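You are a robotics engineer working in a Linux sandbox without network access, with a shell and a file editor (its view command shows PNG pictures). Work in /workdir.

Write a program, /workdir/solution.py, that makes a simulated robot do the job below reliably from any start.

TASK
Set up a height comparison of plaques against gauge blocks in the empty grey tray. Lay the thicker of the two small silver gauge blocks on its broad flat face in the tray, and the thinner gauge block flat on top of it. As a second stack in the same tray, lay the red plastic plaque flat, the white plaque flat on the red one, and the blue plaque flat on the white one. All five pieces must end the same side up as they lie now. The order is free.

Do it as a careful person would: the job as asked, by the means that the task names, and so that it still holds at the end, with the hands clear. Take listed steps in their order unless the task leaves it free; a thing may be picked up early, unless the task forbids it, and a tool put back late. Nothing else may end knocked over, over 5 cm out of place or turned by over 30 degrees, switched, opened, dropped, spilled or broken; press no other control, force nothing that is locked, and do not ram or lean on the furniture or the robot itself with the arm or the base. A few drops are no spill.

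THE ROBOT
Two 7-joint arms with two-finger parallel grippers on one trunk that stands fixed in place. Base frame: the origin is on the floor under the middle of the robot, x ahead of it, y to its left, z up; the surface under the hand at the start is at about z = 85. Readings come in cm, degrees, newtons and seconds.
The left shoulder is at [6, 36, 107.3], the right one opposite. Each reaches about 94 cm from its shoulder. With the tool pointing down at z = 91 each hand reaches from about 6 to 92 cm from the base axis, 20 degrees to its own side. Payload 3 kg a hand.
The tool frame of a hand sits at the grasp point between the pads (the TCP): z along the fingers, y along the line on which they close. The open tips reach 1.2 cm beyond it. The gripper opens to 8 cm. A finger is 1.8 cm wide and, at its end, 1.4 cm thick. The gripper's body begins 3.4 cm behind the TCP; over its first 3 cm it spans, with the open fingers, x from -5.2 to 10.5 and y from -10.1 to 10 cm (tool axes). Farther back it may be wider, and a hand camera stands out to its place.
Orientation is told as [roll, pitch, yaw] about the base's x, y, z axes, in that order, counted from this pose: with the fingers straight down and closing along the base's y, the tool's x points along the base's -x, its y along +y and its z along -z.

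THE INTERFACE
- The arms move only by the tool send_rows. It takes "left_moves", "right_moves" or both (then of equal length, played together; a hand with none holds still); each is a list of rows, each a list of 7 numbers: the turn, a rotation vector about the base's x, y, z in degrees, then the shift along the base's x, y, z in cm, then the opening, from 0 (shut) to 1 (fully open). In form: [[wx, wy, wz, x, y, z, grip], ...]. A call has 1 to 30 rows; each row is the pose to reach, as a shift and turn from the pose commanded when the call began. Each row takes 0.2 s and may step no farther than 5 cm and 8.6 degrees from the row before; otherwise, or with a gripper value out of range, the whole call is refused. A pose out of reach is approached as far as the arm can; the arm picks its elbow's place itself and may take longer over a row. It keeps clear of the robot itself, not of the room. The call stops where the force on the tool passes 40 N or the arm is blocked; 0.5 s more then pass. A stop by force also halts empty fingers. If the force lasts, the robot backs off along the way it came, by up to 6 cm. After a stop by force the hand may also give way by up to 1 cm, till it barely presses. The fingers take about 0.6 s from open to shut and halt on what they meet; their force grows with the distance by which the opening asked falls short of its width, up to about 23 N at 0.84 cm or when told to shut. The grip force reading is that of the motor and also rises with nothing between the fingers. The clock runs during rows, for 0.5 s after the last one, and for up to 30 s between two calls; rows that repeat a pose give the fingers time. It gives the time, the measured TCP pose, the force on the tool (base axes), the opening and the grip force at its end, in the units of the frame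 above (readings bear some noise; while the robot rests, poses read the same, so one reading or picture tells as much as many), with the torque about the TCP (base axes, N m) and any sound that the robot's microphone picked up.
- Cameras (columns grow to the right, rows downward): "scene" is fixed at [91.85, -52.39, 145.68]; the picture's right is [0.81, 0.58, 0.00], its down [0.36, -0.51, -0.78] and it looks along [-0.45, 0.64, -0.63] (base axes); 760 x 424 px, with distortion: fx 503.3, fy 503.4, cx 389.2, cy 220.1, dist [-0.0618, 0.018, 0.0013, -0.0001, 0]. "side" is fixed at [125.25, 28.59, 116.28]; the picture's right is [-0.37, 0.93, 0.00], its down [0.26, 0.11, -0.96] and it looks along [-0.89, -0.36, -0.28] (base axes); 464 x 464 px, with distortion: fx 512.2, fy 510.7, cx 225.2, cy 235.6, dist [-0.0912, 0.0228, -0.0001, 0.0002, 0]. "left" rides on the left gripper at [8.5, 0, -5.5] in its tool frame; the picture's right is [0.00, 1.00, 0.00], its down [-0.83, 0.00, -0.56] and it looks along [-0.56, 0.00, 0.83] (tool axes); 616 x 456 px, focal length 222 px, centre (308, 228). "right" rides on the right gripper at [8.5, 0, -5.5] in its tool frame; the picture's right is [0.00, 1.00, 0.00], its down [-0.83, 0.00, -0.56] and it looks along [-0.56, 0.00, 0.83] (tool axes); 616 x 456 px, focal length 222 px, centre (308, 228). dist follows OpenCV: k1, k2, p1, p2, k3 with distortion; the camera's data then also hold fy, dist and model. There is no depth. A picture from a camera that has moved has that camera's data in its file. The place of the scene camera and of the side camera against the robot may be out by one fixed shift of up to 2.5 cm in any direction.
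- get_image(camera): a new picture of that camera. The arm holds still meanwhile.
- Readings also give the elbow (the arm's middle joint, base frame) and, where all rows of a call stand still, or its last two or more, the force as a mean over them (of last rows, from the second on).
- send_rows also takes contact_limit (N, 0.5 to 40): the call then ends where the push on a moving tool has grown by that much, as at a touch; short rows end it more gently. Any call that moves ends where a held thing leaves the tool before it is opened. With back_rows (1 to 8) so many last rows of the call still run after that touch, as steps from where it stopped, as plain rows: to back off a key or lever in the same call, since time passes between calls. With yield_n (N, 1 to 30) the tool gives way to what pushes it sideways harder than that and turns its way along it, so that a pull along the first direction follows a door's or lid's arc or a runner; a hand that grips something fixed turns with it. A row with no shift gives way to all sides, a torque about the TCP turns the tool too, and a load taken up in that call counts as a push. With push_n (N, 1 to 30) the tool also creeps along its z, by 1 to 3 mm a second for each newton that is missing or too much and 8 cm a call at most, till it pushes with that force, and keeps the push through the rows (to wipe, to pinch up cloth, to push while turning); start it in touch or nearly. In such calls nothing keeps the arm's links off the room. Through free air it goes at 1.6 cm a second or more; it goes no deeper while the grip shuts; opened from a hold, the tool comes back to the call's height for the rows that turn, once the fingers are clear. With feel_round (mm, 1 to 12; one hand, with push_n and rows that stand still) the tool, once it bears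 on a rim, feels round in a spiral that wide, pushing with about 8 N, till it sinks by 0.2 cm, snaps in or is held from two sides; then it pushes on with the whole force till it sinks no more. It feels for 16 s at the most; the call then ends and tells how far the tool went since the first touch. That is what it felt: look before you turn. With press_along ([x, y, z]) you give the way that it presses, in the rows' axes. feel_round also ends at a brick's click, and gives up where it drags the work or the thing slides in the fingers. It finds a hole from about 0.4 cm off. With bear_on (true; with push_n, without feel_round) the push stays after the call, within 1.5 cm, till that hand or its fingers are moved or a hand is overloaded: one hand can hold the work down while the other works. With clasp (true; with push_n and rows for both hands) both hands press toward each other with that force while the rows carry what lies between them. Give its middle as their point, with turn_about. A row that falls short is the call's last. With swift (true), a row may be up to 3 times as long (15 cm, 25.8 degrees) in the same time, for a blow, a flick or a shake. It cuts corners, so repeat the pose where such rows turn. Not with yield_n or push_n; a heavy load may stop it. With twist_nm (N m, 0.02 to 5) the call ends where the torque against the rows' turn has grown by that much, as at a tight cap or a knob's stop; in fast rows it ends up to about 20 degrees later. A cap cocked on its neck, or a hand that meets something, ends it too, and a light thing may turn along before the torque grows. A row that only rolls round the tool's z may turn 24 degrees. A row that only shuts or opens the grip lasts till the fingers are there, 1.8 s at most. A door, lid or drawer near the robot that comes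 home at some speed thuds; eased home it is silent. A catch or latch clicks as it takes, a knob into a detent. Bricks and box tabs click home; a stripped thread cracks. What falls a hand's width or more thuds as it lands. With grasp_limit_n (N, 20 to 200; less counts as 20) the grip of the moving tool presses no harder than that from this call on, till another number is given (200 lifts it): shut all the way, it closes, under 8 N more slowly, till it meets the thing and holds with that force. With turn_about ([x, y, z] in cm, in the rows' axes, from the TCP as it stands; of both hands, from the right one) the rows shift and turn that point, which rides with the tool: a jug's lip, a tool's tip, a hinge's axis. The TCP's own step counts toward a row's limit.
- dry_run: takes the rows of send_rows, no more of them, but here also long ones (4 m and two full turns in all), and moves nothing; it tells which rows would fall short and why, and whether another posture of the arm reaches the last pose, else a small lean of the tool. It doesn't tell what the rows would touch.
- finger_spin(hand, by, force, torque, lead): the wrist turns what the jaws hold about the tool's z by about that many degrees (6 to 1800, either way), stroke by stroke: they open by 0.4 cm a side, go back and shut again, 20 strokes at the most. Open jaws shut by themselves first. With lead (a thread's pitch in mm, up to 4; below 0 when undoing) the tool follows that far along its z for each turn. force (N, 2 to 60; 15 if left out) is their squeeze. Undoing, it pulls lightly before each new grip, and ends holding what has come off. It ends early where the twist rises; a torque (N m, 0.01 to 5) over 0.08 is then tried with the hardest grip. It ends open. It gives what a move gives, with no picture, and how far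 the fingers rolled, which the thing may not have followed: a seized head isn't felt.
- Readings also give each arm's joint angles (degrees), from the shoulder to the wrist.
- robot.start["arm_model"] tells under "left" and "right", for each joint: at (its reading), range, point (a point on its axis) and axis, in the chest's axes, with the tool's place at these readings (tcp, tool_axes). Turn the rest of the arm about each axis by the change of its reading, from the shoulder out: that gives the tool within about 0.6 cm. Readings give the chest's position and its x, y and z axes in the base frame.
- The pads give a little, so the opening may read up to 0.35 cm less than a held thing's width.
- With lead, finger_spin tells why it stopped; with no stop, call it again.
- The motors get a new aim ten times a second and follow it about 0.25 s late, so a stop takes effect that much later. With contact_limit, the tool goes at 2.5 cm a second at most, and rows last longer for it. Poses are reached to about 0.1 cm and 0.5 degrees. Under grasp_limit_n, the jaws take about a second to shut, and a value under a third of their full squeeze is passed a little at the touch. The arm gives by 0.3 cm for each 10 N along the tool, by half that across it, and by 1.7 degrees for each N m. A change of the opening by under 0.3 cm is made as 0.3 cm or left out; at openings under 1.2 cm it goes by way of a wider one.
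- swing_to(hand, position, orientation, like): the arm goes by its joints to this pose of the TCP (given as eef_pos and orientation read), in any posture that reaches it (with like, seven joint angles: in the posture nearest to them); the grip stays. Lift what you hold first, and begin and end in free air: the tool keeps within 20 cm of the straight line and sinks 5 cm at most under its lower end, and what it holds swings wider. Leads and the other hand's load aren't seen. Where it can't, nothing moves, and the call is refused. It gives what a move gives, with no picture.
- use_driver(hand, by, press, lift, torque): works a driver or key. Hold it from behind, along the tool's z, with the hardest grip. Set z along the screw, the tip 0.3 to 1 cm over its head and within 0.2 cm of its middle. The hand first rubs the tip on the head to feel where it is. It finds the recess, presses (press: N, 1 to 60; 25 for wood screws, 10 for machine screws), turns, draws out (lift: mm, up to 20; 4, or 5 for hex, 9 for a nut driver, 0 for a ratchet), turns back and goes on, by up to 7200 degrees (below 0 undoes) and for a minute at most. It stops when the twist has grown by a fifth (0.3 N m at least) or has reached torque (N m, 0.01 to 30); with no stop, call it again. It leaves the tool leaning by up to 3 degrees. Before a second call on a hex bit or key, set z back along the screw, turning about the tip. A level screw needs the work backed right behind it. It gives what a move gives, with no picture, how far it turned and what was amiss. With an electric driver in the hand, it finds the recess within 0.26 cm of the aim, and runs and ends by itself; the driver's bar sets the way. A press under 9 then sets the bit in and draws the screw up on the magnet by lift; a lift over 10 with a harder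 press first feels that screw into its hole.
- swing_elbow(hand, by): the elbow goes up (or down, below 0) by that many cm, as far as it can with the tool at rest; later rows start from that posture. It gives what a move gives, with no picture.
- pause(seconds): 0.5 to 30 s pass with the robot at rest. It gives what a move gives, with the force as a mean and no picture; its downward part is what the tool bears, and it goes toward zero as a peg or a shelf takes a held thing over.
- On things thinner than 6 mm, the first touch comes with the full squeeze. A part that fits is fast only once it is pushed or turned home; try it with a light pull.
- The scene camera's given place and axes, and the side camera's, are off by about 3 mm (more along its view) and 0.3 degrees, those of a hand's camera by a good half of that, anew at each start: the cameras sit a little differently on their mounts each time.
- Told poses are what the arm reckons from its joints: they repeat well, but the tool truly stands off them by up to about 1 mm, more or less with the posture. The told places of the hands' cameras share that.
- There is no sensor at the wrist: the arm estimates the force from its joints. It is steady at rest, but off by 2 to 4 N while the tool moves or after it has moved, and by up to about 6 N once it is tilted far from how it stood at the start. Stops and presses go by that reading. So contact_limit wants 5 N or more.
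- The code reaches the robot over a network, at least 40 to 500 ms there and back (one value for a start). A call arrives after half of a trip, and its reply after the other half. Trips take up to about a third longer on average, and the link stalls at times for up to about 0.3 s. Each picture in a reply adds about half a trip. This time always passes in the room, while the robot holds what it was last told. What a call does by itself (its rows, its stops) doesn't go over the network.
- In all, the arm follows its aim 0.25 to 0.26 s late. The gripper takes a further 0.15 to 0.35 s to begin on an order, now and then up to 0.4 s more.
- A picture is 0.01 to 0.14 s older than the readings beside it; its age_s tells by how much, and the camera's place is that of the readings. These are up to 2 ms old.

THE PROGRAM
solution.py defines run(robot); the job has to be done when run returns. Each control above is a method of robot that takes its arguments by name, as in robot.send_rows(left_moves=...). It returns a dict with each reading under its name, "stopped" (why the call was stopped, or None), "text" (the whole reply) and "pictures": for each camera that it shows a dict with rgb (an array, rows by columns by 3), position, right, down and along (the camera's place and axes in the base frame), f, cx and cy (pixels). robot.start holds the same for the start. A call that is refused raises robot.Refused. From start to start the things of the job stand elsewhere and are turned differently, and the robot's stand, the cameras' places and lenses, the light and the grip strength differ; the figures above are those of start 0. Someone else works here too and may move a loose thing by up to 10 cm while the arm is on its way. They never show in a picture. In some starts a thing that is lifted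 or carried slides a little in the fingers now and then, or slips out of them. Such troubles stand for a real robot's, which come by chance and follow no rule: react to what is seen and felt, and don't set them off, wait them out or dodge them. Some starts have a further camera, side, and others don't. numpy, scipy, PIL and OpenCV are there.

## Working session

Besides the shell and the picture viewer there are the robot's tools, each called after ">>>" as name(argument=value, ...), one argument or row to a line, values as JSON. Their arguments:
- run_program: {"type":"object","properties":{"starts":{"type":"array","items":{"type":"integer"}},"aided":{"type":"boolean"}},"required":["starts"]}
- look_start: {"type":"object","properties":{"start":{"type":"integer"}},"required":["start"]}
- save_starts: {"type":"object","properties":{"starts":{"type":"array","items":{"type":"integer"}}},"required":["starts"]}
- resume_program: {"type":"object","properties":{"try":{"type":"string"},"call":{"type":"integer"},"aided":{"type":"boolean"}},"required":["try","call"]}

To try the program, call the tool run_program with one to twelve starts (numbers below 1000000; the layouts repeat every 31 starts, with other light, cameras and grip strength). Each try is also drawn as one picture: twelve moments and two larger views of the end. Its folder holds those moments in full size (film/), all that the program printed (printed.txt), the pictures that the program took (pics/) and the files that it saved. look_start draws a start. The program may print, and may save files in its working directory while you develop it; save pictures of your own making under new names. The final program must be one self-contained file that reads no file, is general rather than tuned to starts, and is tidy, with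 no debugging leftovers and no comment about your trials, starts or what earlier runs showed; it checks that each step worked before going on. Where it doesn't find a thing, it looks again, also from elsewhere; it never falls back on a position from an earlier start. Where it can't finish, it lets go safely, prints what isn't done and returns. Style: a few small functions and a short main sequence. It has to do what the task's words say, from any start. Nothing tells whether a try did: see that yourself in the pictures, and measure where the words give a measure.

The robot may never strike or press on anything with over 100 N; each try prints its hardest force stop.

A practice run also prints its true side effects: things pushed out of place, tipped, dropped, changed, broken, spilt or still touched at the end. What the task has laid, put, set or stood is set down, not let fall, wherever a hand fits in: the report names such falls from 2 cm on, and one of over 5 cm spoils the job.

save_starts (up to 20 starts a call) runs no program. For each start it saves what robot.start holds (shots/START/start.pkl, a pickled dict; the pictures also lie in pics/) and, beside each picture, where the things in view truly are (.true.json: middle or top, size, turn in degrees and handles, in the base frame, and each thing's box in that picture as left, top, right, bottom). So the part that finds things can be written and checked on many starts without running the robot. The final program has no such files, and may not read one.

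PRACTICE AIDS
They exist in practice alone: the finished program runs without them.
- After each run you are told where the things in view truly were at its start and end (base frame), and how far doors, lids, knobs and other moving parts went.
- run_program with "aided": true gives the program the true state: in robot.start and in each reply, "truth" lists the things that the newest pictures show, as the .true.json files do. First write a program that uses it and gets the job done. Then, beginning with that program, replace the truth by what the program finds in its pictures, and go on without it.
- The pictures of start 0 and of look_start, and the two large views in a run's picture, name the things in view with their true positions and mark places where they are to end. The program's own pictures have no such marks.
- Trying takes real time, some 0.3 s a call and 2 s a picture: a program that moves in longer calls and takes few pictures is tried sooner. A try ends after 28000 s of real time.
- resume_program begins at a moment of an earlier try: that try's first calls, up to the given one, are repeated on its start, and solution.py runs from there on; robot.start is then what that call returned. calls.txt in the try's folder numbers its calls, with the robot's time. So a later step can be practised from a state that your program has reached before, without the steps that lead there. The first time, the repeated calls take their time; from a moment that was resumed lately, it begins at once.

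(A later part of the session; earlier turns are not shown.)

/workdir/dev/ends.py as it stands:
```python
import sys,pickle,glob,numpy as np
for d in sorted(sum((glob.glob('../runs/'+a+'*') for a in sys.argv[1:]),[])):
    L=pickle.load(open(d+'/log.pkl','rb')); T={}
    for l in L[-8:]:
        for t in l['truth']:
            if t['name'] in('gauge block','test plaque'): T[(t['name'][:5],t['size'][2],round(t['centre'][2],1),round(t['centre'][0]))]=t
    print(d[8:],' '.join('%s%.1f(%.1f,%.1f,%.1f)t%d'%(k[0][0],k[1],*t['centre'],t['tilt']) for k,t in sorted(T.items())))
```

```bash
cd /workdir/dev; ./brief.sh ../runs/022_start* | grep -E "^==|SLIP|FAILED|!|<|SURVEY"; python3 ends.py 022
```

```text
== ../runs/022_start4000
34.1 red f0 right t0 a0.0 l0 : PICK-FAILED
== ../runs/022_start4001
! tray [80.3, 0.9, 87.2, 91.7, 0.0, 0.0] s0.61  [e0.90 a0 z0.0 t]
      ! tray [80.4, 0.9, 87.2, 92.5, 0.0, 0.0] s0.69  [e0.88 a-0 z0.0 t]
      ! tray [80.4, 0.9, 87.2, 92.3, 0.0, 0.0] s0.65  [e0.79 a-0 z0.0 t]
298.3 thin f0 right t180 a0.0 l0 : near s0.73/0.41 low 0.00 w1.88 SLIP w0.0 LAY-FAILED
      ! tray [80.3, 1.0, 87.2, 92.0, 0.0, 0.0] s0.61  [e0.85 a0 z0.0 t]
 418.9 SURVEY 7 8 missing {'thin'}
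      ! tray [80.4, 0.9, 87.2, 91.9, 0.0, 0.0] s0.65  [e0.84 a0 z0.0 t]
 448.8 SURVEY 8 16 missing
== ../runs/022_start4002
== ../runs/022_start4003
338.7 thin f0 right t0 a0.5 l0 : near s0.74/0.19 low -0.01 w1.89 SLIP w0.0 LAY-FAILED
== ../runs/022_start4004
99.7 white f0 left t0 a0.0 l0 RELAY: PICK-FAILED
== ../runs/022_start4005
230.5 blue f0 right t0 a0.0 l0 : near s0.67/0.15 low 0.07 w4.4 SLIP w0.0 LAY-FAILED
== ../runs/022_start4006
97.4 white f0 left t180 a0.0 l0 : near s0.75/0.19 low -0.02 w4.41 SLIP w0.0 LAY-FAILED
158.8 white f1 left t180 a0.0 l0 : PICK-FAILED
342.9 thick f0 right t0 a0.0 l0 : near s0.74/0.43 low -0.06 w1.95 SLIP w0.0 LAY-FAILED
== ../runs/022_start4010
== ../runs/022_start4011
231.9 thick f0 left t180 a0.0 l0 : near s0.70/0.05 low -0.02 w1.92 SLIP w0.0 LAY-FAILED
      ! thick [68.9, 9.1, 86.4, 181.2, 0.0, 0.0] s0.43 IN [e0.13 a-0 z86.4 t0]
== ../runs/022_start4012
== ../runs/022_start4020
! tray [77.7, -13.4, 87.2, 163.6, 0.0, 0.0] s0.49  [e0.58 a-1 z0.0 t]
== ../runs/022_start4021
300.9 thick f0 right t0 a0.0 l0 : near s0.74/0.11 low 0.03 w1.93 SLIP w0.0 LAY-FAILED
423.6 thin f0 right t0 a0.0 l0 : near s0.72/0.09 low 0.03 w1.88 SLIP w0.0 LAY-FAILED
022_start4000 g0.5(72.9,-20.6,86.6)t0 g1.0(72.8,-20.7,85.9)t0 t0.5(71.2,-14.6,85.6)t0 t0.5(71.3,-14.6,86.1)t0 t0.5(71.1,-14.6,86.6)t0
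022_start4001 g0.5(77.5,-5.8,86.6)t0 g1.0(77.5,-5.8,85.9)t0 t0.5(77.8,5.5,85.6)t0 t0.5(77.8,5.6,86.1)t0 t0.5(77.8,5.5,86.6)t0
022_start4002 g0.5(75.0,-10.5,86.6)t0 g1.0(75.2,-10.6,85.9)t0 t0.5(76.0,-4.0,85.6)t0 t0.5(76.1,-3.6,86.1)t0 t0.5(76.2,-3.5,86.6)t0
022_start4003 g0.5(79.3,-7.8,86.6)t0 g1.0(79.4,-7.5,85.9)t0 t0.5(70.3,-3.4,85.6)t0 t0.5(70.3,-3.5,86.1)t0 t0.5(70.3,-3.7,86.6)t0
022_start4004 g0.5(78.8,-22.3,86.6)t0 g1.0(79.1,-22.4,85.9)t0 t0.5(79.5,-13.6,85.6)t0 t0.5(79.4,-13.5,86.1)t0 t0.5(79.2,-13.4,86.6)t0
022_start4005 g0.5(76.2,-19.2,86.6)t0 g1.0(76.5,-19.2,85.9)t0 t0.5(77.1,-11.4,85.6)t0 t0.5(77.3,-11.3,86.1)t0 t0.5(77.5,-11.1,86.6)t0
022_start4006 g0.5(68.5,-9.6,86.6)t0 g1.0(68.3,-9.3,85.9)t0 t0.5(70.7,-0.7,85.6)t0 t0.5(70.7,-0.9,86.1)t0 t0.5(70.7,-1.1,86.6)t0
022_start4010 g0.5(77.6,-13.9,86.6)t0 g1.0(77.5,-13.7,85.9)t0 t0.5(77.1,-5.8,85.6)t0 t0.5(77.2,-5.9,86.1)t0 t0.5(77.4,-6.2,86.6)t0
022_start4011 g0.5(68.9,9.0,86.6)t0 g1.0(68.9,9.2,85.9)t0 t0.5(70.0,2.5,85.6)t0 t0.5(70.0,2.3,86.1)t0 t0.5(70.0,2.1,86.6)t0
022_start4012 g0.5(67.7,-13.8,86.6)t0 g1.0(67.7,-13.9,85.9)t0 t0.5(68.2,-7.6,85.6)t0 t0.5(68.2,-7.5,86.1)t0 t0.5(68.2,-7.6,86.6)t0
022_start4020 g0.5(79.1,-17.5,86.6)t0 g1.0(79.2,-17.6,85.9)t0 t0.5(72.9,-10.8,85.6)t0 t0.5(72.8,-10.7,86.1)t0 t0.5(72.9,-10.8,86.6)t0
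022_start4021 g0.5(78.1,-19.8,86.6)t0 g1.0(78.3,-19.5,85.9)t0 t0.5(78.9,-10.4,85.6)t0 t0.5(78.7,-10.6,86.1)t0 t0.5(78.6,-10.6,86.6)t0
```

```bash
cd /workdir/dev; cp prog.py prog_v8.py; cp prog.py ../solution.py; cd ..; python3 -m py_compile solution.py && wc -l solution.py; grep -n -E "truth|open\(|pickle|#" solution.py; python3 -m pyflakes solution.py 2>&1 | head
```

```text
701 solution.py
14:FLOOR = BENCH + 0.4                 # the tray's floor
21:TIP = 1.27                          # from the TCP to the fingertips
22:CARRY = BENCH + 4.5 + TIP           # clears the trays and the switches
23:LOW = BENCH + 2.9 + TIP             # just clears the tray's rim
24:HIGH = BENCH + 18                   # for looking and for moving about with an empty hand
25:MAX_STRETCH = 71.4                  # from shoulder to wrist
28:MIDDLE = np.array([56.0, 2.0])      # within easy reach of both arms
29:# Where a hand stops to look: x, distance to its own side, z, yaw.
36:# Geometry
101:# Seeing
290:            # The silver block hardly shows against the tray's floor, so its last place there counts for more.
295:        size = SIZES["thin" if name == "thick" else name]   # one model for both blocks, so that their heights compare
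378:# Moving
462:        for _ in range(4):      # the force reading is rough: a touch above the goal has to repeat
512:# Planning
539:    leans = 0, 7, 14, -21, -28      # the camera leaves more room for leaning backward
585:    # After a long struggle on top of its base, a piece is taken off first, so that the base is seen again.
602:# Handling
652:    if name == "thin" and -0.8 < height <= -0.35:       # the lower block is too thin
python3.13: No module named pyflakes
```

>>> run_program(
  starts=[4999,5001,5005,5006,5007,5008,5011,5014,5015,5016,5017,5018],
)

```text
start 4999: the program ran to its end; ended at 497 s after 249 calls; force stops 0; side effects: none; picture: runs/023_start4999/film.png
truly, at the start (base frame, cm): gauge block middle [61.4, 8.8, 85.5], turned -154.0 degrees; tested sample tray top [80.1, 6.1, 85.4], turned -91.0 degrees; gauge block middle [61.9, 3.1, 85.2], turned -154.0 degrees; test plaque middle [50.3, -11.4, 85.2], turned -41.0 degrees; test plaque middle [74.1, 28.6, 85.2], turned 43.0 degrees; test plaque middle [65.1, 27.1, 85.2], turned 4.0 degrees; thickness gauge zero button middle [75.1, 48.4, 97.6], slid to -0.0 (shut 0.0, open 0.3); thickness gauge on button middle [75.1, 51.6, 97.6], slid to -0.0 (shut 0.0, open 0.3); thickness gauge spindle middle [77.0, 50.0, 100.7], slid to -0.0 (shut 0.0, open 3.5); abrader power switch middle [53.2, 67.6, 91.1], turned to -7.0 degrees (shut -7.0, open 7.0); thickness gauge middle [80.0, 50.0, 93.7], turned -90.0 degrees; abrader rubs dial middle [51.5, 72.3, 90.9], turned to -0.0 degrees (shut 0.0, open 70.0); white door switch plunger middle [74.0, -13.7, 88.7], slid to -0.0 (shut 0.0, open 0.8); abrader supply reel middle [62.6, 74.5, 103.0], turned to 0.0 degrees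 (shut 0.0, open 360.0); island bench plaques drawer middle [55.8, 50.6, 68.9], slid to 0.0 (shut 0.0, open 42.0); door switch middle [74.0, -13.7, 86.7], turned -95.0 degrees
truly, at the end (base frame, cm): gauge block middle [76.9, -0.7, 85.9], turned 179.0 degrees; tested sample tray top [80.1, 6.1, 85.4], turned -91.0 degrees; gauge block middle [76.9, -0.9, 86.6], turned 178.0 degrees; test plaque middle [77.9, 8.4, 85.6], turned -91.0 degrees; test plaque middle [77.8, 8.2, 86.1], turned -91.0 degrees; test plaque middle [78.0, 8.3, 86.6], turned -91.0 degrees; life tester preset dial middle [48.9, -66.2, 108.5], turned to 0.0 degrees (shut 0.0, open 120.0); abrader power switch middle [53.2, 67.6, 91.1], turned to -7.0 degrees (shut -7.0, open 7.0); life tester ram middle [54.1, -72.0, 101.2], slid to -0.0 (shut 0.0, open 6.0); thickness gauge zero button middle [75.1, 48.4, 97.6], slid to -0.0 (shut 0.0, open 0.3); thickness gauge on button middle [75.1, 51.6, 97.6], slid to -0.0 (shut 0.0, open 0.3); black door switch plunger middle [73.4, -26.0, 88.7], slid to -0.0 (shut 0.0, open 0.8)
truly, parts that move: thickness gauge zero button slides from 0 (shut) to 3 (open) mm: -0 at the start, -0 to -0 on the way, -0 at the end; thickness gauge on button slides from 0 (shut) to 3 (open) mm: -0 at the start, -0 to -0 on the way, -0 at the end; thickness gauge spindle slides from 0 (shut) to 35 (open) mm: -0 at the start, -0 to -0 on the way, -0 at the end; abrader power switch turns from -7 (shut) to 7 (open) degrees: -7 at the start, -7 to -7 on the way, -7 at the end; abrader rubs dial turns from 0 (shut) to 70 (open) degrees: -0 at the start, -0 to -0 on the way, -0 at the end; white door switch plunger slides from 0 (shut) to 8 (open) mm: -0 at the start, -0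 to -0 on the way, -0 at the end; abrader supply reel turns from 0 (shut) to 360 (open) degrees: 0 at the start, 0 to 0 on the way, 0 at the end; island bench plaques drawer slides from 0 (shut) to 420 (open) mm: 0 at the start, 0 to 0 on the way, 0 at the end
The white piece slipped from the fingers.
Both stacks are in place.

start 5001: the program ran to its end; ended at 625 s after 286 calls; force stops 0; side effects: none; picture: runs/023_start5001/film.png
truly, at the start (base frame, cm): gauge block middle [57.3, -1.5, 85.5], turned -89.0 degrees; tested sample tray top [81.7, -10.8, 85.4], turned 89.0 degrees; gauge block middle [67.5, -10.0, 85.2], turned -57.0 degrees; test plaque middle [57.3, -25.0, 85.2], turned -61.0 degrees; test plaque middle [80.4, 7.5, 85.2], turned 43.0 degrees; test plaque middle [70.3, 13.6, 85.2], turned -161.0 degrees; thickness gauge zero button middle [80.1, 38.4, 97.6], slid to -0.0 (shut 0.0, open 0.3); thickness gauge spindle middle [82.0, 40.0, 100.7], slid to -0.0 (shut 0.0, open 3.5); thickness gauge on button middle [80.1, 41.6, 97.6], slid to -0.0 (shut 0.0, open 0.3); white door switch plunger middle [79.0, -35.1, 88.7], slid to -0.0 (shut 0.0, open 0.8); door switch middle [79.0, -35.1, 86.7], turned -95.0 degrees; sample tray middle [81.7, -10.8, 86.1], turned 89.0 degrees; grey door switch plunger middle [79.1, -40.8, 88.7], slid to -0.0 (shut 0.0, open 0.8); door switch middle [79.1, -40.8, 86.7], turned -85.0 degrees; abrader power switch middle [58.2, 57.6, 91.1], turned to -7.0 degrees (shut -7.0, open 7.0); thickness gauge middle [85.0, 40.0, 93.7], turned -90.0 degrees
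truly, at the end (base frame, cm): gauge block middle [78.1, -4.0, 85.9], turned -179.0 degrees; tested sample tray top [82.0, -10.8, 85.4], turned 88.0 degrees; gauge block middle [77.8, -4.2, 86.6], turned -178.0 degrees; test plaque middle [79.3, -13.0, 85.6], turned -90.0 degrees; test plaque middle [79.2, -13.0, 86.1], turned 91.0 degrees; test plaque middle [79.2, -13.0, 86.6], turned -89.0 degrees; abrader power switch middle [58.2, 57.6, 91.1], turned to -7.0 degrees (shut -7.0, open 7.0); abrader rubs dial middle [56.5, 62.3, 90.9], turned to -0.0 degrees (shut 0.0, open 70.0); abrader supply reel middle [67.6, 64.5, 103.0], turned to 0.0 degrees (shut 0.0, open 360.0)
truly, parts that move: thickness gauge zero button slides from 0 (shut) to 3 (open) mm: -0 at the start, -0 to -0 on the way, -0 at the end; thickness gauge spindle slides from 0 (shut) to 35 (open) mm: -0 at the start, -0 to -0 on the way, -0 at the end; thickness gauge on button slides from 0 (shut) to 3 (open) mm: -0 at the start, -0 to -0 on the way, -0 at the end; white door switch plunger slides from 0 (shut) to 8 (open) mm: -0 at the start, -0 to -0 on the way, -0 at the end; grey door switch plunger slides from 0 (shut) to 8 (open) mm: -0 at the start, -0 to -0 on the way, -0 at the end; abrader power switch turns from -7 (shut) to 7 (open) degrees: -7 at the start, -7 to -7 on the way, -7 at the end; abrader rubs dial turns from 0 (shut) to 70 (open) degrees: -0 at the start, -0 to -0 on the way, -0 at the end; second white door switch plunger slides from 0 (shut) to 8 (open) mm: -0 at the start, -0 to -0 on the way, -0 at the end
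The red piece slipped from the fingers.
The white piece slipped from the fingers.
The thin piece slipped from the fingers.
Both stacks are in place.

start 5005: the program ran to its end; ended at 423 s after 225 calls; force stops 0; side effects: none; picture: runs/023_start5005/film.png
truly, at the start (base frame, cm): gauge block middle [47.5, 3.3, 85.5], turned 60.0 degrees; tested sample tray top [68.0, -10.0, 85.4], turned -71.0 degrees; gauge block middle [50.4, -7.5, 85.2], turned -70.0 degrees; test plaque middle [44.0, -19.2, 85.2], turned -169.0 degrees; test plaque middle [71.3, 7.1, 85.2], turned 2.0 degrees; test plaque middle [62.9, 18.1, 85.2], turned 9.0 degrees; white door switch plunger middle [69.0, -29.4, 88.7], slid to -0.0 (shut 0.0, open 0.8); grey door switch plunger middle [69.1, -35.1, 88.7], slid to -0.0 (shut 0.0, open 0.8); door switch middle [69.0, -29.4, 86.7], turned -95.0 degrees; door switch middle [69.1, -35.1, 86.7], turned -85.0 degrees; black door switch plunger middle [68.4, -41.7, 88.7], slid to -0.0 (shut 0.0, open 0.8); thickness gauge zero button middle [70.1, 43.4, 97.6], slid to -0.0 (shut 0.0, open 0.3); door switch middle [68.4, -41.7, 86.7], turned -91.0 degrees; thickness gauge spindle middle [72.0, 45.0, 100.7], slid to -0.0 (shut 0.0, open 3.5); second white door switch plunger middle [75.7, -29.5, 88.7], slid to -0.0 (shut 0.0, open 0.8); sample tray middle [68.0, -10.0, 86.1], turned -71.0 degrees
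truly, at the end (base frame, cm): gauge block middle [65.9, -14.4, 85.9], turned 19.0 degrees; tested sample tray top [68.0, -10.0, 85.4], turned -71.0 degrees; gauge block middle [65.9, -14.6, 86.6], turned -161.0 degrees; test plaque middle [64.9, -5.7, 85.6], turned -161.0 degrees; test plaque middle [65.1, -5.9, 86.1], turned 18.0 degrees; test plaque middle [65.1, -6.0, 86.6], turned 18.0 degrees; abrader power switch middle [48.2, 62.6, 91.1], turned to -7.0 degrees (shut -7.0, open 7.0); thickness gauge zero button middle [70.1, 43.4, 97.6], slid to -0.0 (shut 0.0, open 0.3); thickness gauge on button middle [70.1, 46.6, 97.6], slid to -0.0 (shut 0.0, open 0.3); thickness gauge spindle middle [72.0, 45.0, 100.7], slid to -0.0 (shut 0.0, open 3.5); abrader rubs dial middle [46.5, 67.3, 90.9], turned to -0.0 degrees (shut 0.0, open 70.0); grey door switch plunger middle [69.1, -35.1, 88.7], slid to -0.0 (shut 0.0, open 0.8); black door switch plunger middle [68.4, -41.7, 88.7], slid to -0.0 (shut 0.0, open 0.8); white door switch plunger middle [69.0, -29.4, 88.7], slid to -0.0 (shut 0.0, open 0.8); door switch middle [69.1, -35.1, 86.7], turned -85.0 degrees; abrader supply reel middle [57.6, 69.5, 103.0], turned to 0.0 degrees (shut 0.0, open 360.0)
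truly, parts that move: white door switch plunger slides from 0 (shut) to 8 (open) mm: -0 at the start, -0 to -0 on the way, -0 at the end; grey door switch plunger slides from 0 (shut) to 8 (open) mm: -0 at the start, -0 to -0 on the way, -0 at the end; black door switch plunger slides from 0 (shut) to 8 (open) mm: -0 at the start, -0 to -0 on the way, -0 at the end; thickness gauge zero button slides from 0 (shut) to 3 (open) mm: -0 at the start, -0 to -0 on the way, -0 at the end; thickness gauge spindle slides from 0 (shut) to 35 (open) mm: -0 at the start, -0 to -0 on the way, -0 at the end; second white door switch plunger slides from 0 (shut) to 8 (open) mm: -0 at the start, -0 to -0 on the way, -0 at the end; second grey door switch plunger slides from 0 (shut) to 8 (open) mm: -0 at the start, -0 to -0 on the way, -0 at the end; abrader power switch turns from -7 (shut) to 7 (open) degrees: -7 at the start, -7 to -7 on the way, -7 at the end
The blue piece slipped from the fingers.
Both stacks are in place.

start 5006: the program ran to its end; ended at 364 s after 191 calls; force stops 0; side effects: none; picture: runs/023_start5006/film.png
truly, at the start (base frame, cm): gauge block middle [54.0, 2.7, 85.5], turned -15.0 degrees; tested sample tray top [78.8, -5.7, 85.4], turned -177.0 degrees; gauge block middle [60.3, -7.4, 85.2], turned 140.0 degrees; test plaque middle [49.9, -9.3, 85.2], turned 85.0 degrees; test plaque middle [75.4, 9.7, 85.2], turned 129.0 degrees; test plaque middle [65.5, 17.3, 85.2], turned 171.0 degrees; thickness gauge spindle middle [77.0, 40.0, 100.7], slid to -0.0 (shut 0.0, open 3.5); thickness gauge zero button middle [75.1, 38.4, 97.6], slid to -0.0 (shut 0.0, open 0.3); white door switch plunger middle [74.0, -23.2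, 88.7], slid to -0.0 (shut 0.0, open 0.8); grey door switch plunger middle [74.1, -28.9, 88.7], slid to -0.0 (shut 0.0, open 0.8); black door switch plunger middle [73.4, -35.5, 88.7], slid to -0.0 (shut 0.0, open 0.8); door switch middle [74.0, -23.2, 86.7], turned -95.0 degrees; door switch middle [74.1, -28.9, 86.7], turned -85.0 degrees; thickness gauge on button middle [75.1, 41.6, 97.6], slid to -0.0 (shut 0.0, open 0.3); second grey door switch plunger middle [80.4, -29.1, 88.7], slid to -0.0 (shut 0.0, open 0.8); door switch middle [73.4, -35.5, 86.7], turned -91.0 degrees
truly, at the end (base frame, cm): gauge block middle [82.2, -9.2, 85.9], turned 2.0 degrees; tested sample tray top [78.8, -5.7, 85.4], turned -177.0 degrees; gauge block middle [82.3, -9.1, 86.6], turned -179.0 degrees; test plaque middle [73.3, -4.5, 85.6], turned 94.0 degrees; test plaque middle [73.4, -4.2, 86.1], turned 94.0 degrees; test plaque middle [73.4, -3.9, 86.6], turned 94.0 degrees; abrader power switch middle [53.2, 57.6, 91.1], turned to -7.0 degrees (shut -7.0, open 7.0); abrader rubs dial middle [51.5, 62.3, 90.9], turned to -0.0 degrees (shut 0.0, open 70.0); abrader supply reel middle [62.6, 64.5, 103.0], turned to 0.0 degrees (shut 0.0, open 360.0); thickness gauge spindle middle [77.0, 40.0, 100.7], slid to -0.0 (shut 0.0, open 3.5); life tester preset dial middle [48.9, -76.2, 108.5], turned to 0.0 degrees (shut 0.0, open 120.0); black door switch plunger middle [73.4, -35.5, 88.7], slid to -0.0 (shut 0.0, open 0.8); grey door switch plunger middle [74.1, -28.9, 88.7], slid to -0.0 (shut 0.0, open 0.8)
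truly, parts that move: thickness gauge spindle slides from 0 (shut) to 35 (open) mm: -0 at the start, -0 to -0 on the way, -0 at the end; thickness gauge zero button slides from 0 (shut) to 3 (open) mm: -0 at the start, -0 to -0 on the way, -0 at the end; white door switch plunger slides from 0 (shut) to 8 (open) mm: -0 at the start, -0 to -0 on the way, -0 at the end; grey door switch plunger slides from 0 (shut) to 8 (open) mm: -0 at the start, -0 to -0 on the way, -0 at the end; black door switch plunger slides from 0 (shut) to 8 (open) mm: -0 at the start, -0 to -0 on the way, -0 at the end; thickness gauge on button slides from 0 (shut) to 3 (open) mm: -0 at the start, -0 to -0 on the way, -0 at the end; second grey door switch plunger slides from 0 (shut) to 8 (open) mm: -0 at the start, -0 to -0 on the way, -0 at the end; second white door switch plunger slides from 0 (shut) to 8 (open) mm: -0 at the start, -0 to -0 on the way, -0 at the end
Both stacks are in place.

start 5007: the program ran to its end; ended at 707 s after 346 calls; force stops 0; side effects: none; picture: runs/023_start5007/film.png
truly, at the start (base frame, cm): gauge block middle [57.9, -0.9, 85.5], turned 68.0 degrees; tested sample tray top [78.8, -15.2, 85.4], turned -85.0 degrees; gauge block middle [59.2, -15.1, 85.2], turned -129.0 degrees; test plaque middle [60.1, -25.5, 85.2], turned 179.0 degrees; test plaque middle [80.8, 14.9, 85.2], turned 50.0 degrees; test plaque middle [67.9, 13.5, 85.2], turned -100.0 degrees; white door switch plunger middle [79.0, -34.8, 88.7], slid to -0.0 (shut 0.0, open 0.8); door switch middle [79.0, -34.8, 86.7], turned -95.0 degrees; grey door switch plunger middle [79.1, -40.5, 88.7], slid to -0.0 (shut 0.0, open 0.8); thickness gauge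 spindle middle [82.0, 40.0, 100.7], slid to -0.0 (shut 0.0, open 3.5); sample tray middle [78.8, -15.2, 86.1], turned -85.0 degrees; door switch middle [79.1, -40.5, 86.7], turned -85.0 degrees; abrader power switch middle [58.2, 57.6, 91.1], turned to -7.0 degrees (shut -7.0, open 7.0); black door switch plunger middle [78.4, -47.1, 88.7], slid to -0.0 (shut 0.0, open 0.8); second white door switch plunger middle [85.7, -34.9, 88.7], slid to -0.0 (shut 0.0, open 0.8); door switch middle [78.4, -47.1, 86.7], turned -91.0 degrees
truly, at the end (base frame, cm): gauge block middle [75.8, -18.7, 85.9], turned 4.0 degrees; tested sample tray top [78.8, -15.2, 85.4], turned -85.0 degrees; gauge block middle [75.7, -18.7, 86.6], turned -175.0 degrees; test plaque middle [75.8, -11.1, 85.6], turned 95.0 degrees; test plaque middle [75.7, -10.8, 86.1], turned 95.0 degrees; test plaque middle [75.7, -10.6, 86.6], turned -83.0 degrees; abrader power switch middle [58.2, 57.6, 91.1], turned to -7.0 degrees (shut -7.0, open 7.0); abrader rubs dial middle [56.5, 62.3, 90.9], turned to -0.0 degrees (shut 0.0, open 70.0); abrader supply reel middle [67.6, 64.5, 103.0], turned to 0.0 degrees (shut 0.0, open 360.0)
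truly, parts that move: white door switch plunger slides from 0 (shut) to 8 (open) mm: -0 at the start, -0 to -0 on the way, -0 at the end; grey door switch plunger slides from 0 (shut) to 8 (open) mm: -0 at the start, -0 to -0 on the way, -0 at the end; thickness gauge spindle slides from 0 (shut) to 35 (open) mm: -0 at the start, -0 to -0 on the way, -0 at the end; abrader power switch turns from -7 (shut) to 7 (open) degrees: -7 at the start, -7 to -7 on the way, -7 at the end; black door switch plunger slides from 0 (shut) to 8 (open) mm: -0 at the start, -0 to -0 on the way, -0 at the end; second white door switch plunger slides from 0 (shut) to 8 (open) mm: -0 at the start, -0 to -0 on the way, -0 at the end; abrader rubs dial turns from 0 (shut) to 70 (open) degrees: -0 at the start, -0 to -0 on the way, -0 at the end; abrader supply reel turns from 0 (shut) to 360 (open) degrees: 0 at the start, 0 to 0 on the way, 0 at the end
The white piece slipped from the fingers.
The white piece slipped from the fingers.
The white piece slipped from the fingers.
The blue piece slipped from the fingers.
Both stacks are in place.

start 5008: the program ran to its end; ended at 374 s after 191 calls; force stops 0; side effects: none; picture: runs/023_start5008/film.png
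truly, at the start (base frame, cm): gauge block middle [59.2, -6.3, 85.5], turned 36.0 degrees; tested sample tray top [75.3, -14.5, 85.4], turned -166.0 degrees; gauge block middle [48.8, -10.2, 85.2], turned -180.0 degrees; test plaque middle [57.2, -19.2, 85.2], turned 117.0 degrees; test plaque middle [73.9, 4.8, 85.2], turned -4.0 degrees; test plaque middle [69.0, 16.3, 85.2], turned 15.0 degrees; thickness gauge spindle middle [77.0, 45.0, 100.7], slid to -0.0 (shut 0.0, open 3.5); thickness gauge on button middle [75.1, 46.6, 97.6], slid to -0.0 (shut 0.0, open 0.3); white door switch plunger middle [74.0, -31.1, 88.7], slid to -0.0 (shut 0.0, open 0.8); lamp module middle [84.0, 19.8, 86.1], turned -90.0 degrees; door switch middle [74.0, -31.1, 86.7], turned -95.0 degrees; grey door switch plunger middle [74.1, -36.8, 88.7], slid to -0.0 (shut 0.0, open 0.8); door switch middle [74.1, -36.8, 86.7], turned -85.0 degrees; sample tray middle [75.3, -14.5, 86.1], turned -166.0 degrees; thickness gauge middle [80.0, 45.0, 93.7], turned -90.0 degrees; black door switch plunger middle [73.4, -43.4, 88.7], slid to -0.0 (shut 0.0, open 0.8)
truly, at the end (base frame, cm): gauge block middle [70.1, -19.5, 85.9], turned 14.0 degrees; tested sample tray top [75.3, -14.5, 85.4], turned -166.0 degrees; gauge block middle [70.1, -19.4, 86.6], turned -167.0 degrees; test plaque middle [70.2, -13.2, 85.6], turned 14.0 degrees; test plaque middle [70.3, -13.1, 86.1], turned 12.0 degrees; test plaque middle [70.3, -13.2, 86.6], turned 13.0 degrees; life tester preset dial middle [48.9, -71.2, 108.5], turned to 0.0 degrees (shut 0.0, open 120.0); abrader power switch middle [53.2, 62.6, 91.1], turned to -7.0 degrees (shut -7.0, open 7.0); abrader rubs dial middle [51.5, 67.3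, 90.9], turned to -0.0 degrees (shut 0.0, open 70.0); thickness gauge spindle middle [77.0, 45.0, 100.7], slid to -0.0 (shut 0.0, open 3.5); life tester start button middle [49.6, -76.5, 110.0], slid to -0.0 (shut 0.0, open 0.3); abrader supply reel middle [62.6, 69.5, 103.0], turned to 0.0 degrees (shut 0.0, open 360.0); grey door switch plunger middle [74.1, -36.8, 88.7], slid to -0.0 (shut 0.0, open 0.8); white door switch plunger middle [74.0, -31.1, 88.7], slid to -0.0 (shut 0.0, open 0.8); black door switch plunger middle [73.4, -43.4, 88.7], slid to -0.0 (shut 0.0, open 0.8)
truly, parts that move: thickness gauge spindle slides from 0 (shut) to 35 (open) mm: -0 at the start, -0 to -0 on the way, -0 at the end; thickness gauge on button slides from 0 (shut) to 3 (open) mm: -0 at the start, -0 to -0 on the way, -0 at the end; white door switch plunger slides from 0 (shut) to 8 (open) mm: -0 at the start, -0 to -0 on the way, -0 at the end; grey door switch plunger slides from 0 (shut) to 8 (open) mm: -0 at the start, -0 to -0 on the way, -0 at the end; black door switch plunger slides from 0 (shut) to 8 (open) mm: -0 at the start, -0 to -0 on the way, -0 at the end; abrader power switch turns from -7 (shut) to 7 (open) degrees: -7 at the start, -7 to -7 on the way, -7 at the end; second white door switch plunger slides from 0 (shut) to 8 (open) mm: -0 at the start, -0 to -0 on the way, -0 at the end; abrader rubs dial turns from 0 (shut) to 70 (open) degrees: -0 at the start, -0 to -0 on the way, -0 at the end
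Both stacks are in place.

start 5011: the program ran to its end; ended at 465 s after 223 calls; force stops 0; side effects: none; picture: runs/023_start5011/film.png
truly, at the start (base frame, cm): gauge block middle [68.9, 8.7, 85.5], turned 98.0 degrees; tested sample tray top [83.4, -1.3, 85.4], turned 101.0 degrees; gauge block middle [56.3, 0.3, 85.2], turned 103.0 degrees; test plaque middle [54.6, -19.9, 85.2], turned -28.0 degrees; test plaque middle [83.2, 16.4, 85.2], turned 99.0 degrees; test plaque middle [76.1, 16.2, 85.2], turned -85.0 degrees; grey door switch plunger middle [79.1, -26.6, 88.7], slid to -0.0 (shut 0.0, open 0.8); white door switch plunger middle [79.0, -20.9, 88.7], slid to -0.0 (shut 0.0, open 0.8); black door switch plunger middle [78.4, -33.2, 88.7], slid to -0.0 (shut 0.0, open 0.8); door switch middle [79.1, -26.6, 86.7], turned -85.0 degrees; door switch middle [79.0, -20.9, 86.7], turned -95.0 degrees; door switch middle [78.4, -33.2, 86.7], turned -91.0 degrees; sample tray middle [82.0, -27.0, 86.1], turned -90.0 degrees; second grey door switch plunger middle [85.4, -26.8, 88.7], slid to -0.0 (shut 0.0, open 0.8); second white door switch plunger middle [85.7, -21.0, 88.7], slid to -0.0 (shut 0.0, open 0.8); second black door switch plunger middle [85.8, -33.4, 88.7], slid to -0.0 (shut 0.0, open 0.8)
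truly, at the end (base frame, cm): gauge block middle [81.4, -8.5, 85.9], turned 9.0 degrees; tested sample tray top [83.4, -1.3, 85.4], turned 100.0 degrees; gauge block middle [81.2, -8.5, 86.6], turned 11.0 degrees; test plaque middle [80.9, 3.8, 85.6], turned 10.0 degrees; test plaque middle [81.0, 3.9, 86.1], turned -170.0 degrees; test plaque middle [81.3, 4.0, 86.6], turned 12.0 degrees; life tester preset dial middle [53.9, -66.2, 108.5], turned to 0.0 degrees (shut 0.0, open 120.0); abrader power switch middle [58.2, 67.6, 91.1], turned to -7.0 degrees (shut -7.0, open 7.0); life tester ram middle [59.1, -72.0, 101.2], slid to -0.0 (shut 0.0, open 6.0)
truly, parts that move: grey door switch plunger slides from 0 (shut) to 8 (open) mm: -0 at the start, -0 to -0 on the way, -0 at the end; white door switch plunger slides from 0 (shut) to 8 (open) mm: -0 at the start, -0 to -0 on the way, -0 at the end; black door switch plunger slides from 0 (shut) to 8 (open) mm: -0 at the start, -0 to -0 on the way, -0 at the end; second grey door switch plunger slides from 0 (shut) to 8 (open) mm: -0 at the start, -0 to -0 on the way, -0 at the end; second white door switch plunger slides from 0 (shut) to 8 (open) mm: -0 at the start, -0 to -0 on the way, -0 at the end; second black door switch plunger slides from 0 (shut) to 8 (open) mm: -0 at the start, -0 to -0 on the way, -0 at the end; abrader power switch turns from -7 (shut) to 7 (open) degrees: -7 at the start, -7 to -7 on the way, -7 at the end; thickness gauge spindle slides from 0 (shut) to 35 (open) mm: -0 at the start, -0 to -0 on the way, -0 at the end
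The thin piece slipped from the fingers.
Both stacks are in place.

start 5014: the program ran to its end; ended at 424 s after 217 calls; force stops 0; side effects: none; picture: runs/023_start5014/film.png
truly, at the start (base frame, cm): gauge block middle [49.2, 12.4, 85.5], turned 107.0 degrees; tested sample tray top [72.8, -0.9, 85.4], turned -81.0 degrees; gauge block middle [50.0, -2.1, 85.2], turned -133.0 degrees; test plaque middle [50.4, -14.1, 85.2], turned 134.0 degrees; test plaque middle [74.6, 24.1, 85.2], turned -104.0 degrees; test plaque middle [62.1, 20.3, 85.2], turned -133.0 degrees; thickness gauge spindle middle [77.0, 50.0, 100.7], slid to -0.0 (shut 0.0, open 3.5); white door switch plunger middle [74.0, -22.2, 88.7], slid to -0.0 (shut 0.0, open 0.8); grey door switch plunger middle [74.1, -27.9, 88.7], slid to -0.0 (shut 0.0, open 0.8); door switch middle [74.0, -22.2, 86.7], turned -95.0 degrees; door switch middle [74.1, -27.9, 86.7], turned -85.0 degrees; thickness gauge middle [80.0, 50.0, 93.7], turned -90.0 degrees; black door switch plunger middle [73.4, -34.5, 88.7], slid to -0.0 (shut 0.0, open 0.8); second white door switch plunger middle [80.7, -22.3, 88.7], slid to -0.0 (shut 0.0, open 0.8); door switch middle [73.4, -34.5, 86.7], turned -91.0 degrees; second grey door switch plunger middle [80.4, -28.1, 88.7], slid to -0.0 (shut 0.0, open 0.8)
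truly, at the end (base frame, cm): gauge block middle [70.2, -4.9, 85.9], turned -171.0 degrees; tested sample tray top [72.8, -0.9, 85.4], turned -81.0 degrees; gauge block middle [70.0, -5.0, 86.6], turned -169.0 degrees; test plaque middle [69.8, 3.4, 85.6], turned 99.0 degrees; test plaque middle [70.0, 3.4, 86.1], turned -80.0 degrees; test plaque middle [70.0, 3.5, 86.6], turned 100.0 degrees; life tester preset dial middle [48.9, -66.2, 108.5], turned to 0.0 degrees (shut 0.0, open 120.0); abrader power switch middle [53.2, 67.6, 91.1], turned to -7.0 degrees (shut -7.0, open 7.0); life tester ram middle [54.1, -72.0, 101.2], slid to -0.0 (shut 0.0, open 6.0); thickness gauge zero button middle [75.1, 48.4, 97.6], slid to -0.0 (shut 0.0, open 0.3); black door switch plunger middle [73.4, -34.5, 88.7], slid to -0.0 (shut 0.0, open 0.8); thickness gauge on button middle [75.1, 51.6, 97.6], slid to -0.0 (shut 0.0, open 0.3)
truly, parts that move: thickness gauge spindle slides from 0 (shut) to 35 (open) mm: -0 at the start, -0 to -0 on the way, -0 at the end; white door switch plunger slides from 0 (shut) to 8 (open) mm: -0 at the start, -0 to -0 on the way, -0 at the end; grey door switch plunger slides from 0 (shut) to 8 (open) mm: -0 at the start, -0 to -0 on the way, -0 at the end; black door switch plunger slides from 0 (shut) to 8 (open) mm: -0 at the start, -0 to -0 on the way, -0 at the end; second white door switch plunger slides from 0 (shut) to 8 (open) mm: -0 at the start, -0 to -0 on the way, -0 at the end; second grey door switch plunger slides from 0 (shut) to 8 (open) mm: -0 at the start, -0 to -0 on the way, -0 at the end; life tester preset dial turns from 0 (shut) to 120 (open) degrees: 0 at the start, 0 to 0 on the way, 0 at the end; abrader power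 switch turns from -7 (shut) to 7 (open) degrees: -7 at the start, -7 to -7 on the way, -7 at the end
Both stacks are in place.

start 5015: the program ran to its end; ended at 395 s after 191 calls; force stops 0; side effects: none; picture: runs/023_start5015/film.png
truly, at the start (base frame, cm): gauge block middle [51.4, -5.7, 85.5], turned -150.0 degrees; tested sample tray top [75.3, -19.7, 85.4], turned -93.0 degrees; gauge block middle [53.2, -14.1, 85.2], turned -171.0 degrees; test plaque middle [55.7, -32.7, 85.2], turned 65.0 degrees; test plaque middle [64.4, 8.9, 85.2], turned 164.0 degrees; test plaque middle [59.0, -1.8, 85.2], turned -165.0 degrees; white door switch plunger middle [69.0, -37.6, 88.7], slid to -0.0 (shut 0.0, open 0.8); door switch middle [69.0, -37.6, 86.7], turned -95.0 degrees; grey door switch plunger middle [69.1, -43.3, 88.7], slid to -0.0 (shut 0.0, open 0.8); door switch middle [69.1, -43.3, 86.7], turned -85.0 degrees; black door switch plunger middle [68.4, -49.9, 88.7], slid to -0.0 (shut 0.0, open 0.8); second white door switch plunger middle [75.7, -37.7, 88.7], slid to -0.0 (shut 0.0, open 0.8); door switch middle [68.4, -49.9, 86.7], turned -91.0 degrees; sample tray middle [72.0, -43.7, 86.1], turned -90.0 degrees; door switch middle [75.7, -37.7, 86.7], turned -88.0 degrees; second grey door switch plunger middle [75.4, -43.5, 88.7], slid to -0.0 (shut 0.0, open 0.8)
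truly, at the end (base frame, cm): gauge block middle [71.9, -22.8, 85.9], turned 176.0 degrees; tested sample tray top [75.3, -19.7, 85.4], turned -93.0 degrees; gauge block middle [71.7, -22.6, 86.6], turned 177.0 degrees; test plaque middle [73.4, -15.2, 85.6], turned 87.0 degrees; test plaque middle [73.6, -15.3, 86.1], turned -92.0 degrees; test plaque middle [73.7, -15.4, 86.6], turned -91.0 degrees; thickness gauge on button middle [70.1, 41.6, 97.6], slid to -0.0 (shut 0.0, open 0.3); thickness gauge spindle middle [72.0, 40.0, 100.7], slid to -0.0 (shut 0.0, open 3.5); white door switch plunger middle [69.0, -37.6, 88.7], slid to -0.0 (shut 0.0, open 0.8); grey door switch plunger middle [69.1, -43.3, 88.7], slid to -0.0 (shut 0.0, open 0.8); door switch middle [69.0, -37.6, 86.7], turned -95.0 degrees; door switch middle [69.1, -43.3, 86.7], turned -85.0 degrees; black door switch plunger middle [68.4, -49.9, 88.7], slid to -0.0 (shut 0.0, open 0.8); door switch middle [68.4, -49.9, 86.7], turned -91.0 degrees; thickness gauge middle [75.0, 40.0, 93.7], turned -90.0 degrees
truly, parts that move: white door switch plunger slides from 0 (shut) to 8 (open) mm: -0 at the start, -0 to -0 on the way, -0 at the end; grey door switch plunger slides from 0 (shut) to 8 (open) mm: -0 at the start, -0 to -0 on the way, -0 at the end; black door switch plunger slides from 0 (shut) to 8 (open) mm: -0 at the start, -0 to -0 on the way, -0 at the end; second white door switch plunger slides from 0 (shut) to 8 (open) mm: -0 at the start, -0 to -0 on the way, -0 at the end; second grey door switch plunger slides from 0 (shut) to 8 (open) mm: -0 at the start, -0 to -0 on the way, -0 at the end; abrader supply reel turns from 0 (shut) to 360 (open) degrees: 0 at the start, 0 to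 0 on the way, 0 at the end; thickness gauge spindle slides from 0 (shut) to 35 (open) mm: -0 at the start, -0 to -0 on the way, -0 at the end; thickness gauge zero button slides from 0 (shut) to 3 (open) mm: -0 at the start, -0 to -0 on the way, -0 at the end
Both stacks are in place.

start 5016: the program ran to its end; ended at 452 s after 217 calls; force stops 0; side effects: none; picture: runs/023_start5016/film.png
truly, at the start (base frame, cm): gauge block middle [49.7, 2.3, 85.5], turned -169.0 degrees; tested sample tray top [74.5, -6.9, 85.4], turned 160.0 degrees; gauge block middle [53.7, -13.0, 85.2], turned -139.0 degrees; test plaque middle [49.1, -21.3, 85.2], turned 87.0 degrees; test plaque middle [68.3, 19.1, 85.2], turned 80.0 degrees; test plaque middle [58.3, 16.2, 85.2], turned 112.0 degrees; white door switch plunger middle [74.0, -28.4, 88.7], slid to -0.0 (shut 0.0, open 0.8); grey door switch plunger middle [74.1, -34.1, 88.7], slid to -0.0 (shut 0.0, open 0.8); door switch middle [74.0, -28.4, 86.7], turned -95.0 degrees; door switch middle [74.1, -34.1, 86.7], turned -85.0 degrees; black door switch plunger middle [73.4, -40.7, 88.7], slid to -0.0 (shut 0.0, open 0.8); thickness gauge spindle middle [77.0, 45.0, 100.7], slid to -0.0 (shut 0.0, open 3.5); door switch middle [73.4, -40.7, 86.7], turned -91.0 degrees; second white door switch plunger middle [80.7, -28.5, 88.7], slid to -0.0 (shut 0.0, open 0.8); second grey door switch plunger middle [80.4, -34.3, 88.7], slid to -0.0 (shut 0.0, open 0.8); sample tray middle [77.0, -34.5, 86.1], turned -90.0 degrees
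truly, at the end (base frame, cm): gauge block middle [76.2, -11.4, 85.9], turned 160.0 degrees; tested sample tray top [74.5, -6.9, 85.4], turned 160.0 degrees; gauge block middle [76.0, -11.4, 86.6], turned 161.0 degrees; test plaque middle [69.9, -3.8, 85.6], turned -109.0 degrees; test plaque middle [70.0, -3.7, 86.1], turned -110.0 degrees; test plaque middle [70.1, -3.6, 86.6], turned 70.0 degrees; life tester preset dial middle [48.9, -71.2, 108.5], turned to 0.0 degrees (shut 0.0, open 120.0); abrader power switch middle [53.2, 62.6, 91.1], turned to -7.0 degrees (shut -7.0, open 7.0); abrader rubs dial middle [51.5, 67.3, 90.9], turned to -0.0 degrees (shut 0.0, open 70.0); thickness gauge spindle middle [77.0, 45.0, 100.7], slid to -0.0 (shut 0.0, open 3.5); abrader supply reel middle [62.6, 69.5, 103.0], turned to 0.0 degrees (shut 0.0, open 360.0); black door switch plunger middle [73.4, -40.7, 88.7], slid to -0.0 (shut 0.0, open 0.8); grey door switch plunger middle [74.1, -34.1, 88.7], slid to -0.0 (shut 0.0, open 0.8)
truly, parts that move: white door switch plunger slides from 0 (shut) to 8 (open) mm: -0 at the start, -0 to -0 on the way, -0 at the end; grey door switch plunger slides from 0 (shut) to 8 (open) mm: -0 at the start, -0 to -0 on the way, -0 at the end; black door switch plunger slides from 0 (shut) to 8 (open) mm: -0 at the start, -0 to -0 on the way, -0 at the end; thickness gauge spindle slides from 0 (shut) to 35 (open) mm: -0 at the start, -0 to -0 on the way, -0 at the end; second white door switch plunger slides from 0 (shut) to 8 (open) mm: -0 at the start, -0 to -0 on the way, -0 at the end; second grey door switch plunger slides from 0 (shut) to 8 (open) mm: -0 at the start, -0 to -0 on the way, -0 at the end; abrader power switch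 turns from -7 (shut) to 7 (open) degrees: -7 at the start, -7 to -7 on the way, -7 at the end; abrader rubs dial turns from 0 (shut) to 70 (open) degrees: -0 at the start, -0 to -0 on the way, -0 at the end
Both stacks are in place.

start 5017: the program ran to its end; ended at 415 s after 191 calls; force stops 0; side effects: none; picture: runs/023_start5017/film.png
truly, at the start (base frame, cm): gauge block middle [50.3, 9.8, 85.5], turned 98.0 degrees; tested sample tray top [72.7, -8.9, 85.4], turned 98.0 degrees; gauge block middle [46.3, -5.8, 85.2], turned 14.0 degrees; test plaque middle [55.0, -22.4, 85.2], turned -163.0 degrees; test plaque middle [71.2, 14.9, 85.2], turned 96.0 degrees; test plaque middle [57.9, 13.2, 85.2], turned 110.0 degrees; white door switch plunger middle [69.0, -29.7, 88.7], slid to -0.0 (shut 0.0, open 0.8); door switch middle [69.0, -29.7, 86.7], turned -95.0 degrees; grey door switch plunger middle [69.1, -35.4, 88.7], slid to -0.0 (shut 0.0, open 0.8); thickness gauge zero button middle [70.1, 43.4, 97.6], slid to -0.0 (shut 0.0, open 0.3); thickness gauge spindle middle [72.0, 45.0, 100.7], slid to -0.0 (shut 0.0, open 3.5); lamp module middle [79.0, 21.2, 86.1], turned -90.0 degrees; door switch middle [69.1, -35.4, 86.7], turned -85.0 degrees; second white door switch plunger middle [75.7, -29.8, 88.7], slid to -0.0 (shut 0.0, open 0.8); thickness gauge on button middle [70.1, 46.6, 97.6], slid to -0.0 (shut 0.0, open 0.3); door switch middle [75.7, -29.8, 86.7], turned -88.0 degrees
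truly, at the end (base frame, cm): gauge block middle [70.2, -12.8, 85.9], turned 8.0 degrees; tested sample tray top [72.8, -8.9, 85.4], turned 98.0 degrees; gauge block middle [70.2, -12.9, 86.6], turned 9.0 degrees; test plaque middle [69.5, -5.2, 85.6], turned 99.0 degrees; test plaque middle [69.4, -5.3, 86.1], turned 100.0 degrees; test plaque middle [69.4, -5.3, 86.6], turned 99.0 degrees; abrader power switch middle [48.2, 62.6, 91.1], turned to -7.0 degrees (shut -7.0, open 7.0); thickness gauge zero button middle [70.1, 43.4, 97.6], slid to -0.0 (shut 0.0, open 0.3); thickness gauge on button middle [70.1, 46.6, 97.6], slid to -0.0 (shut 0.0, open 0.3); thickness gauge spindle middle [72.0, 45.0, 100.7], slid to -0.0 (shut 0.0, open 3.5); abrader rubs dial middle [46.5, 67.3, 90.9], turned to -0.0 degrees (shut 0.0, open 70.0); grey door switch plunger middle [69.1, -35.4, 88.7], slid to -0.0 (shut 0.0, open 0.8); black door switch plunger middle [68.4, -42.0, 88.7], slid to -0.0 (shut 0.0, open 0.8); white door switch plunger middle [69.0, -29.7, 88.7], slid to -0.0 (shut 0.0, open 0.8); door switch middle [69.1, -35.4, 86.7], turned -85.0 degrees; door switch middle [68.4, -42.0, 86.7], turned -91.0 degrees
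truly, parts that move: white door switch plunger slides from 0 (shut) to 8 (open) mm: -0 at the start, -0 to -0 on the way, -0 at the end; grey door switch plunger slides from 0 (shut) to 8 (open) mm: -0 at the start, -0 to -0 on the way, -0 at the end; thickness gauge zero button slides from 0 (shut) to 3 (open) mm: -0 at the start, -0 to -0 on the way, -0 at the end; thickness gauge spindle slides from 0 (shut) to 35 (open) mm: -0 at the start, -0 to -0 on the way, -0 at the end; second white door switch plunger slides from 0 (shut) to 8 (open) mm: -0 at the start, -0 to -0 on the way, -0 at the end; thickness gauge on button slides from 0 (shut) to 3 (open) mm: -0 at the start, -0 to -0 on the way, -0 at the end; black door switch plunger slides from 0 (shut) to 8 (open) mm: -0 at the start, -0 to -0 on the way, -0 at the end; second grey door switch plunger slides from 0 (shut) to 8 (open) mm: -0 at the start, -0 to -0 on the way, -0 at the end
Both stacks are in place.

start 5018: the program ran to its end; ended at 497 s after 257 calls; force stops 0; side effects: none; picture: runs/023_start5018/film.png
truly, at the start (base frame, cm): gauge block middle [67.3, 7.7, 85.5], turned -94.0 degrees; tested sample tray top [82.0, -0.5, 85.4], turned -88.0 degrees; gauge block middle [57.0, 0.9, 85.2], turned 171.0 degrees; test plaque middle [53.9, -13.9, 85.2], turned -14.0 degrees; test plaque middle [79.8, 16.9, 85.2], turned 20.0 degrees; test plaque middle [69.5, 22.6, 85.2], turned 32.0 degrees; thickness gauge spindle middle [82.0, 45.0, 100.7], slid to -0.0 (shut 0.0, open 3.5); white door switch plunger middle [79.0, -19.4, 88.7], slid to -0.0 (shut 0.0, open 0.8); grey door switch plunger middle [79.1, -25.1, 88.7], slid to -0.0 (shut 0.0, open 0.8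); black door switch plunger middle [78.4, -31.7, 88.7], slid to -0.0 (shut 0.0, open 0.8); door switch middle [79.0, -19.4, 86.7], turned -95.0 degrees; door switch middle [79.1, -25.1, 86.7], turned -85.0 degrees; door switch middle [78.4, -31.7, 86.7], turned -91.0 degrees; sample tray middle [82.0, -25.5, 86.1], turned -90.0 degrees; thickness gauge middle [85.0, 45.0, 93.7], turned -90.0 degrees; second grey door switch plunger middle [85.4, -25.3, 88.7], slid to -0.0 (shut 0.0, open 0.8)
truly, at the end (base frame, cm): gauge block middle [78.7, 6.1, 85.9], turned 2.0 degrees; tested sample tray top [82.0, -0.5, 85.4], turned -88.0 degrees; gauge block middle [78.4, 6.2, 86.6], turned -180.0 degrees; test plaque middle [80.7, -6.0, 85.6], turned 2.0 degrees; test plaque middle [80.8, -6.1, 86.1], turned 2.0 degrees; test plaque middle [80.6, -6.0, 86.6], turned 1.0 degrees; life tester preset dial middle [53.9, -71.2, 108.5], turned to 0.0 degrees (shut 0.0, open 120.0)
truly, parts that move: thickness gauge spindle slides from 0 (shut) to 35 (open) mm: -0 at the start, -0 to -0 on the way, -0 at the end; white door switch plunger slides from 0 (shut) to 8 (open) mm: -0 at the start, -0 to -0 on the way, -0 at the end; grey door switch plunger slides from 0 (shut) to 8 (open) mm: -0 at the start, -0 to -0 on the way, -0 at the end; black door switch plunger slides from 0 (shut) to 8 (open) mm: -0 at the start, -0 to -0 on the way, -0 at the end; second grey door switch plunger slides from 0 (shut) to 8 (open) mm: -0 at the start, -0 to -0 on the way, -0 at the end; abrader power switch turns from -7 (shut) to 7 (open) degrees: -7 at the start, -7 to -7 on the way, -7 at the end; second white door switch plunger slides from 0 (shut) to 8 (open) mm: -0 at the start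, -0 to -0 on the way, -0 at the end; life tester preset dial turns from 0 (shut) to 120 (open) degrees: 0 at the start, 0 to 0 on the way, 0 at the end
Both stacks are in place.
```

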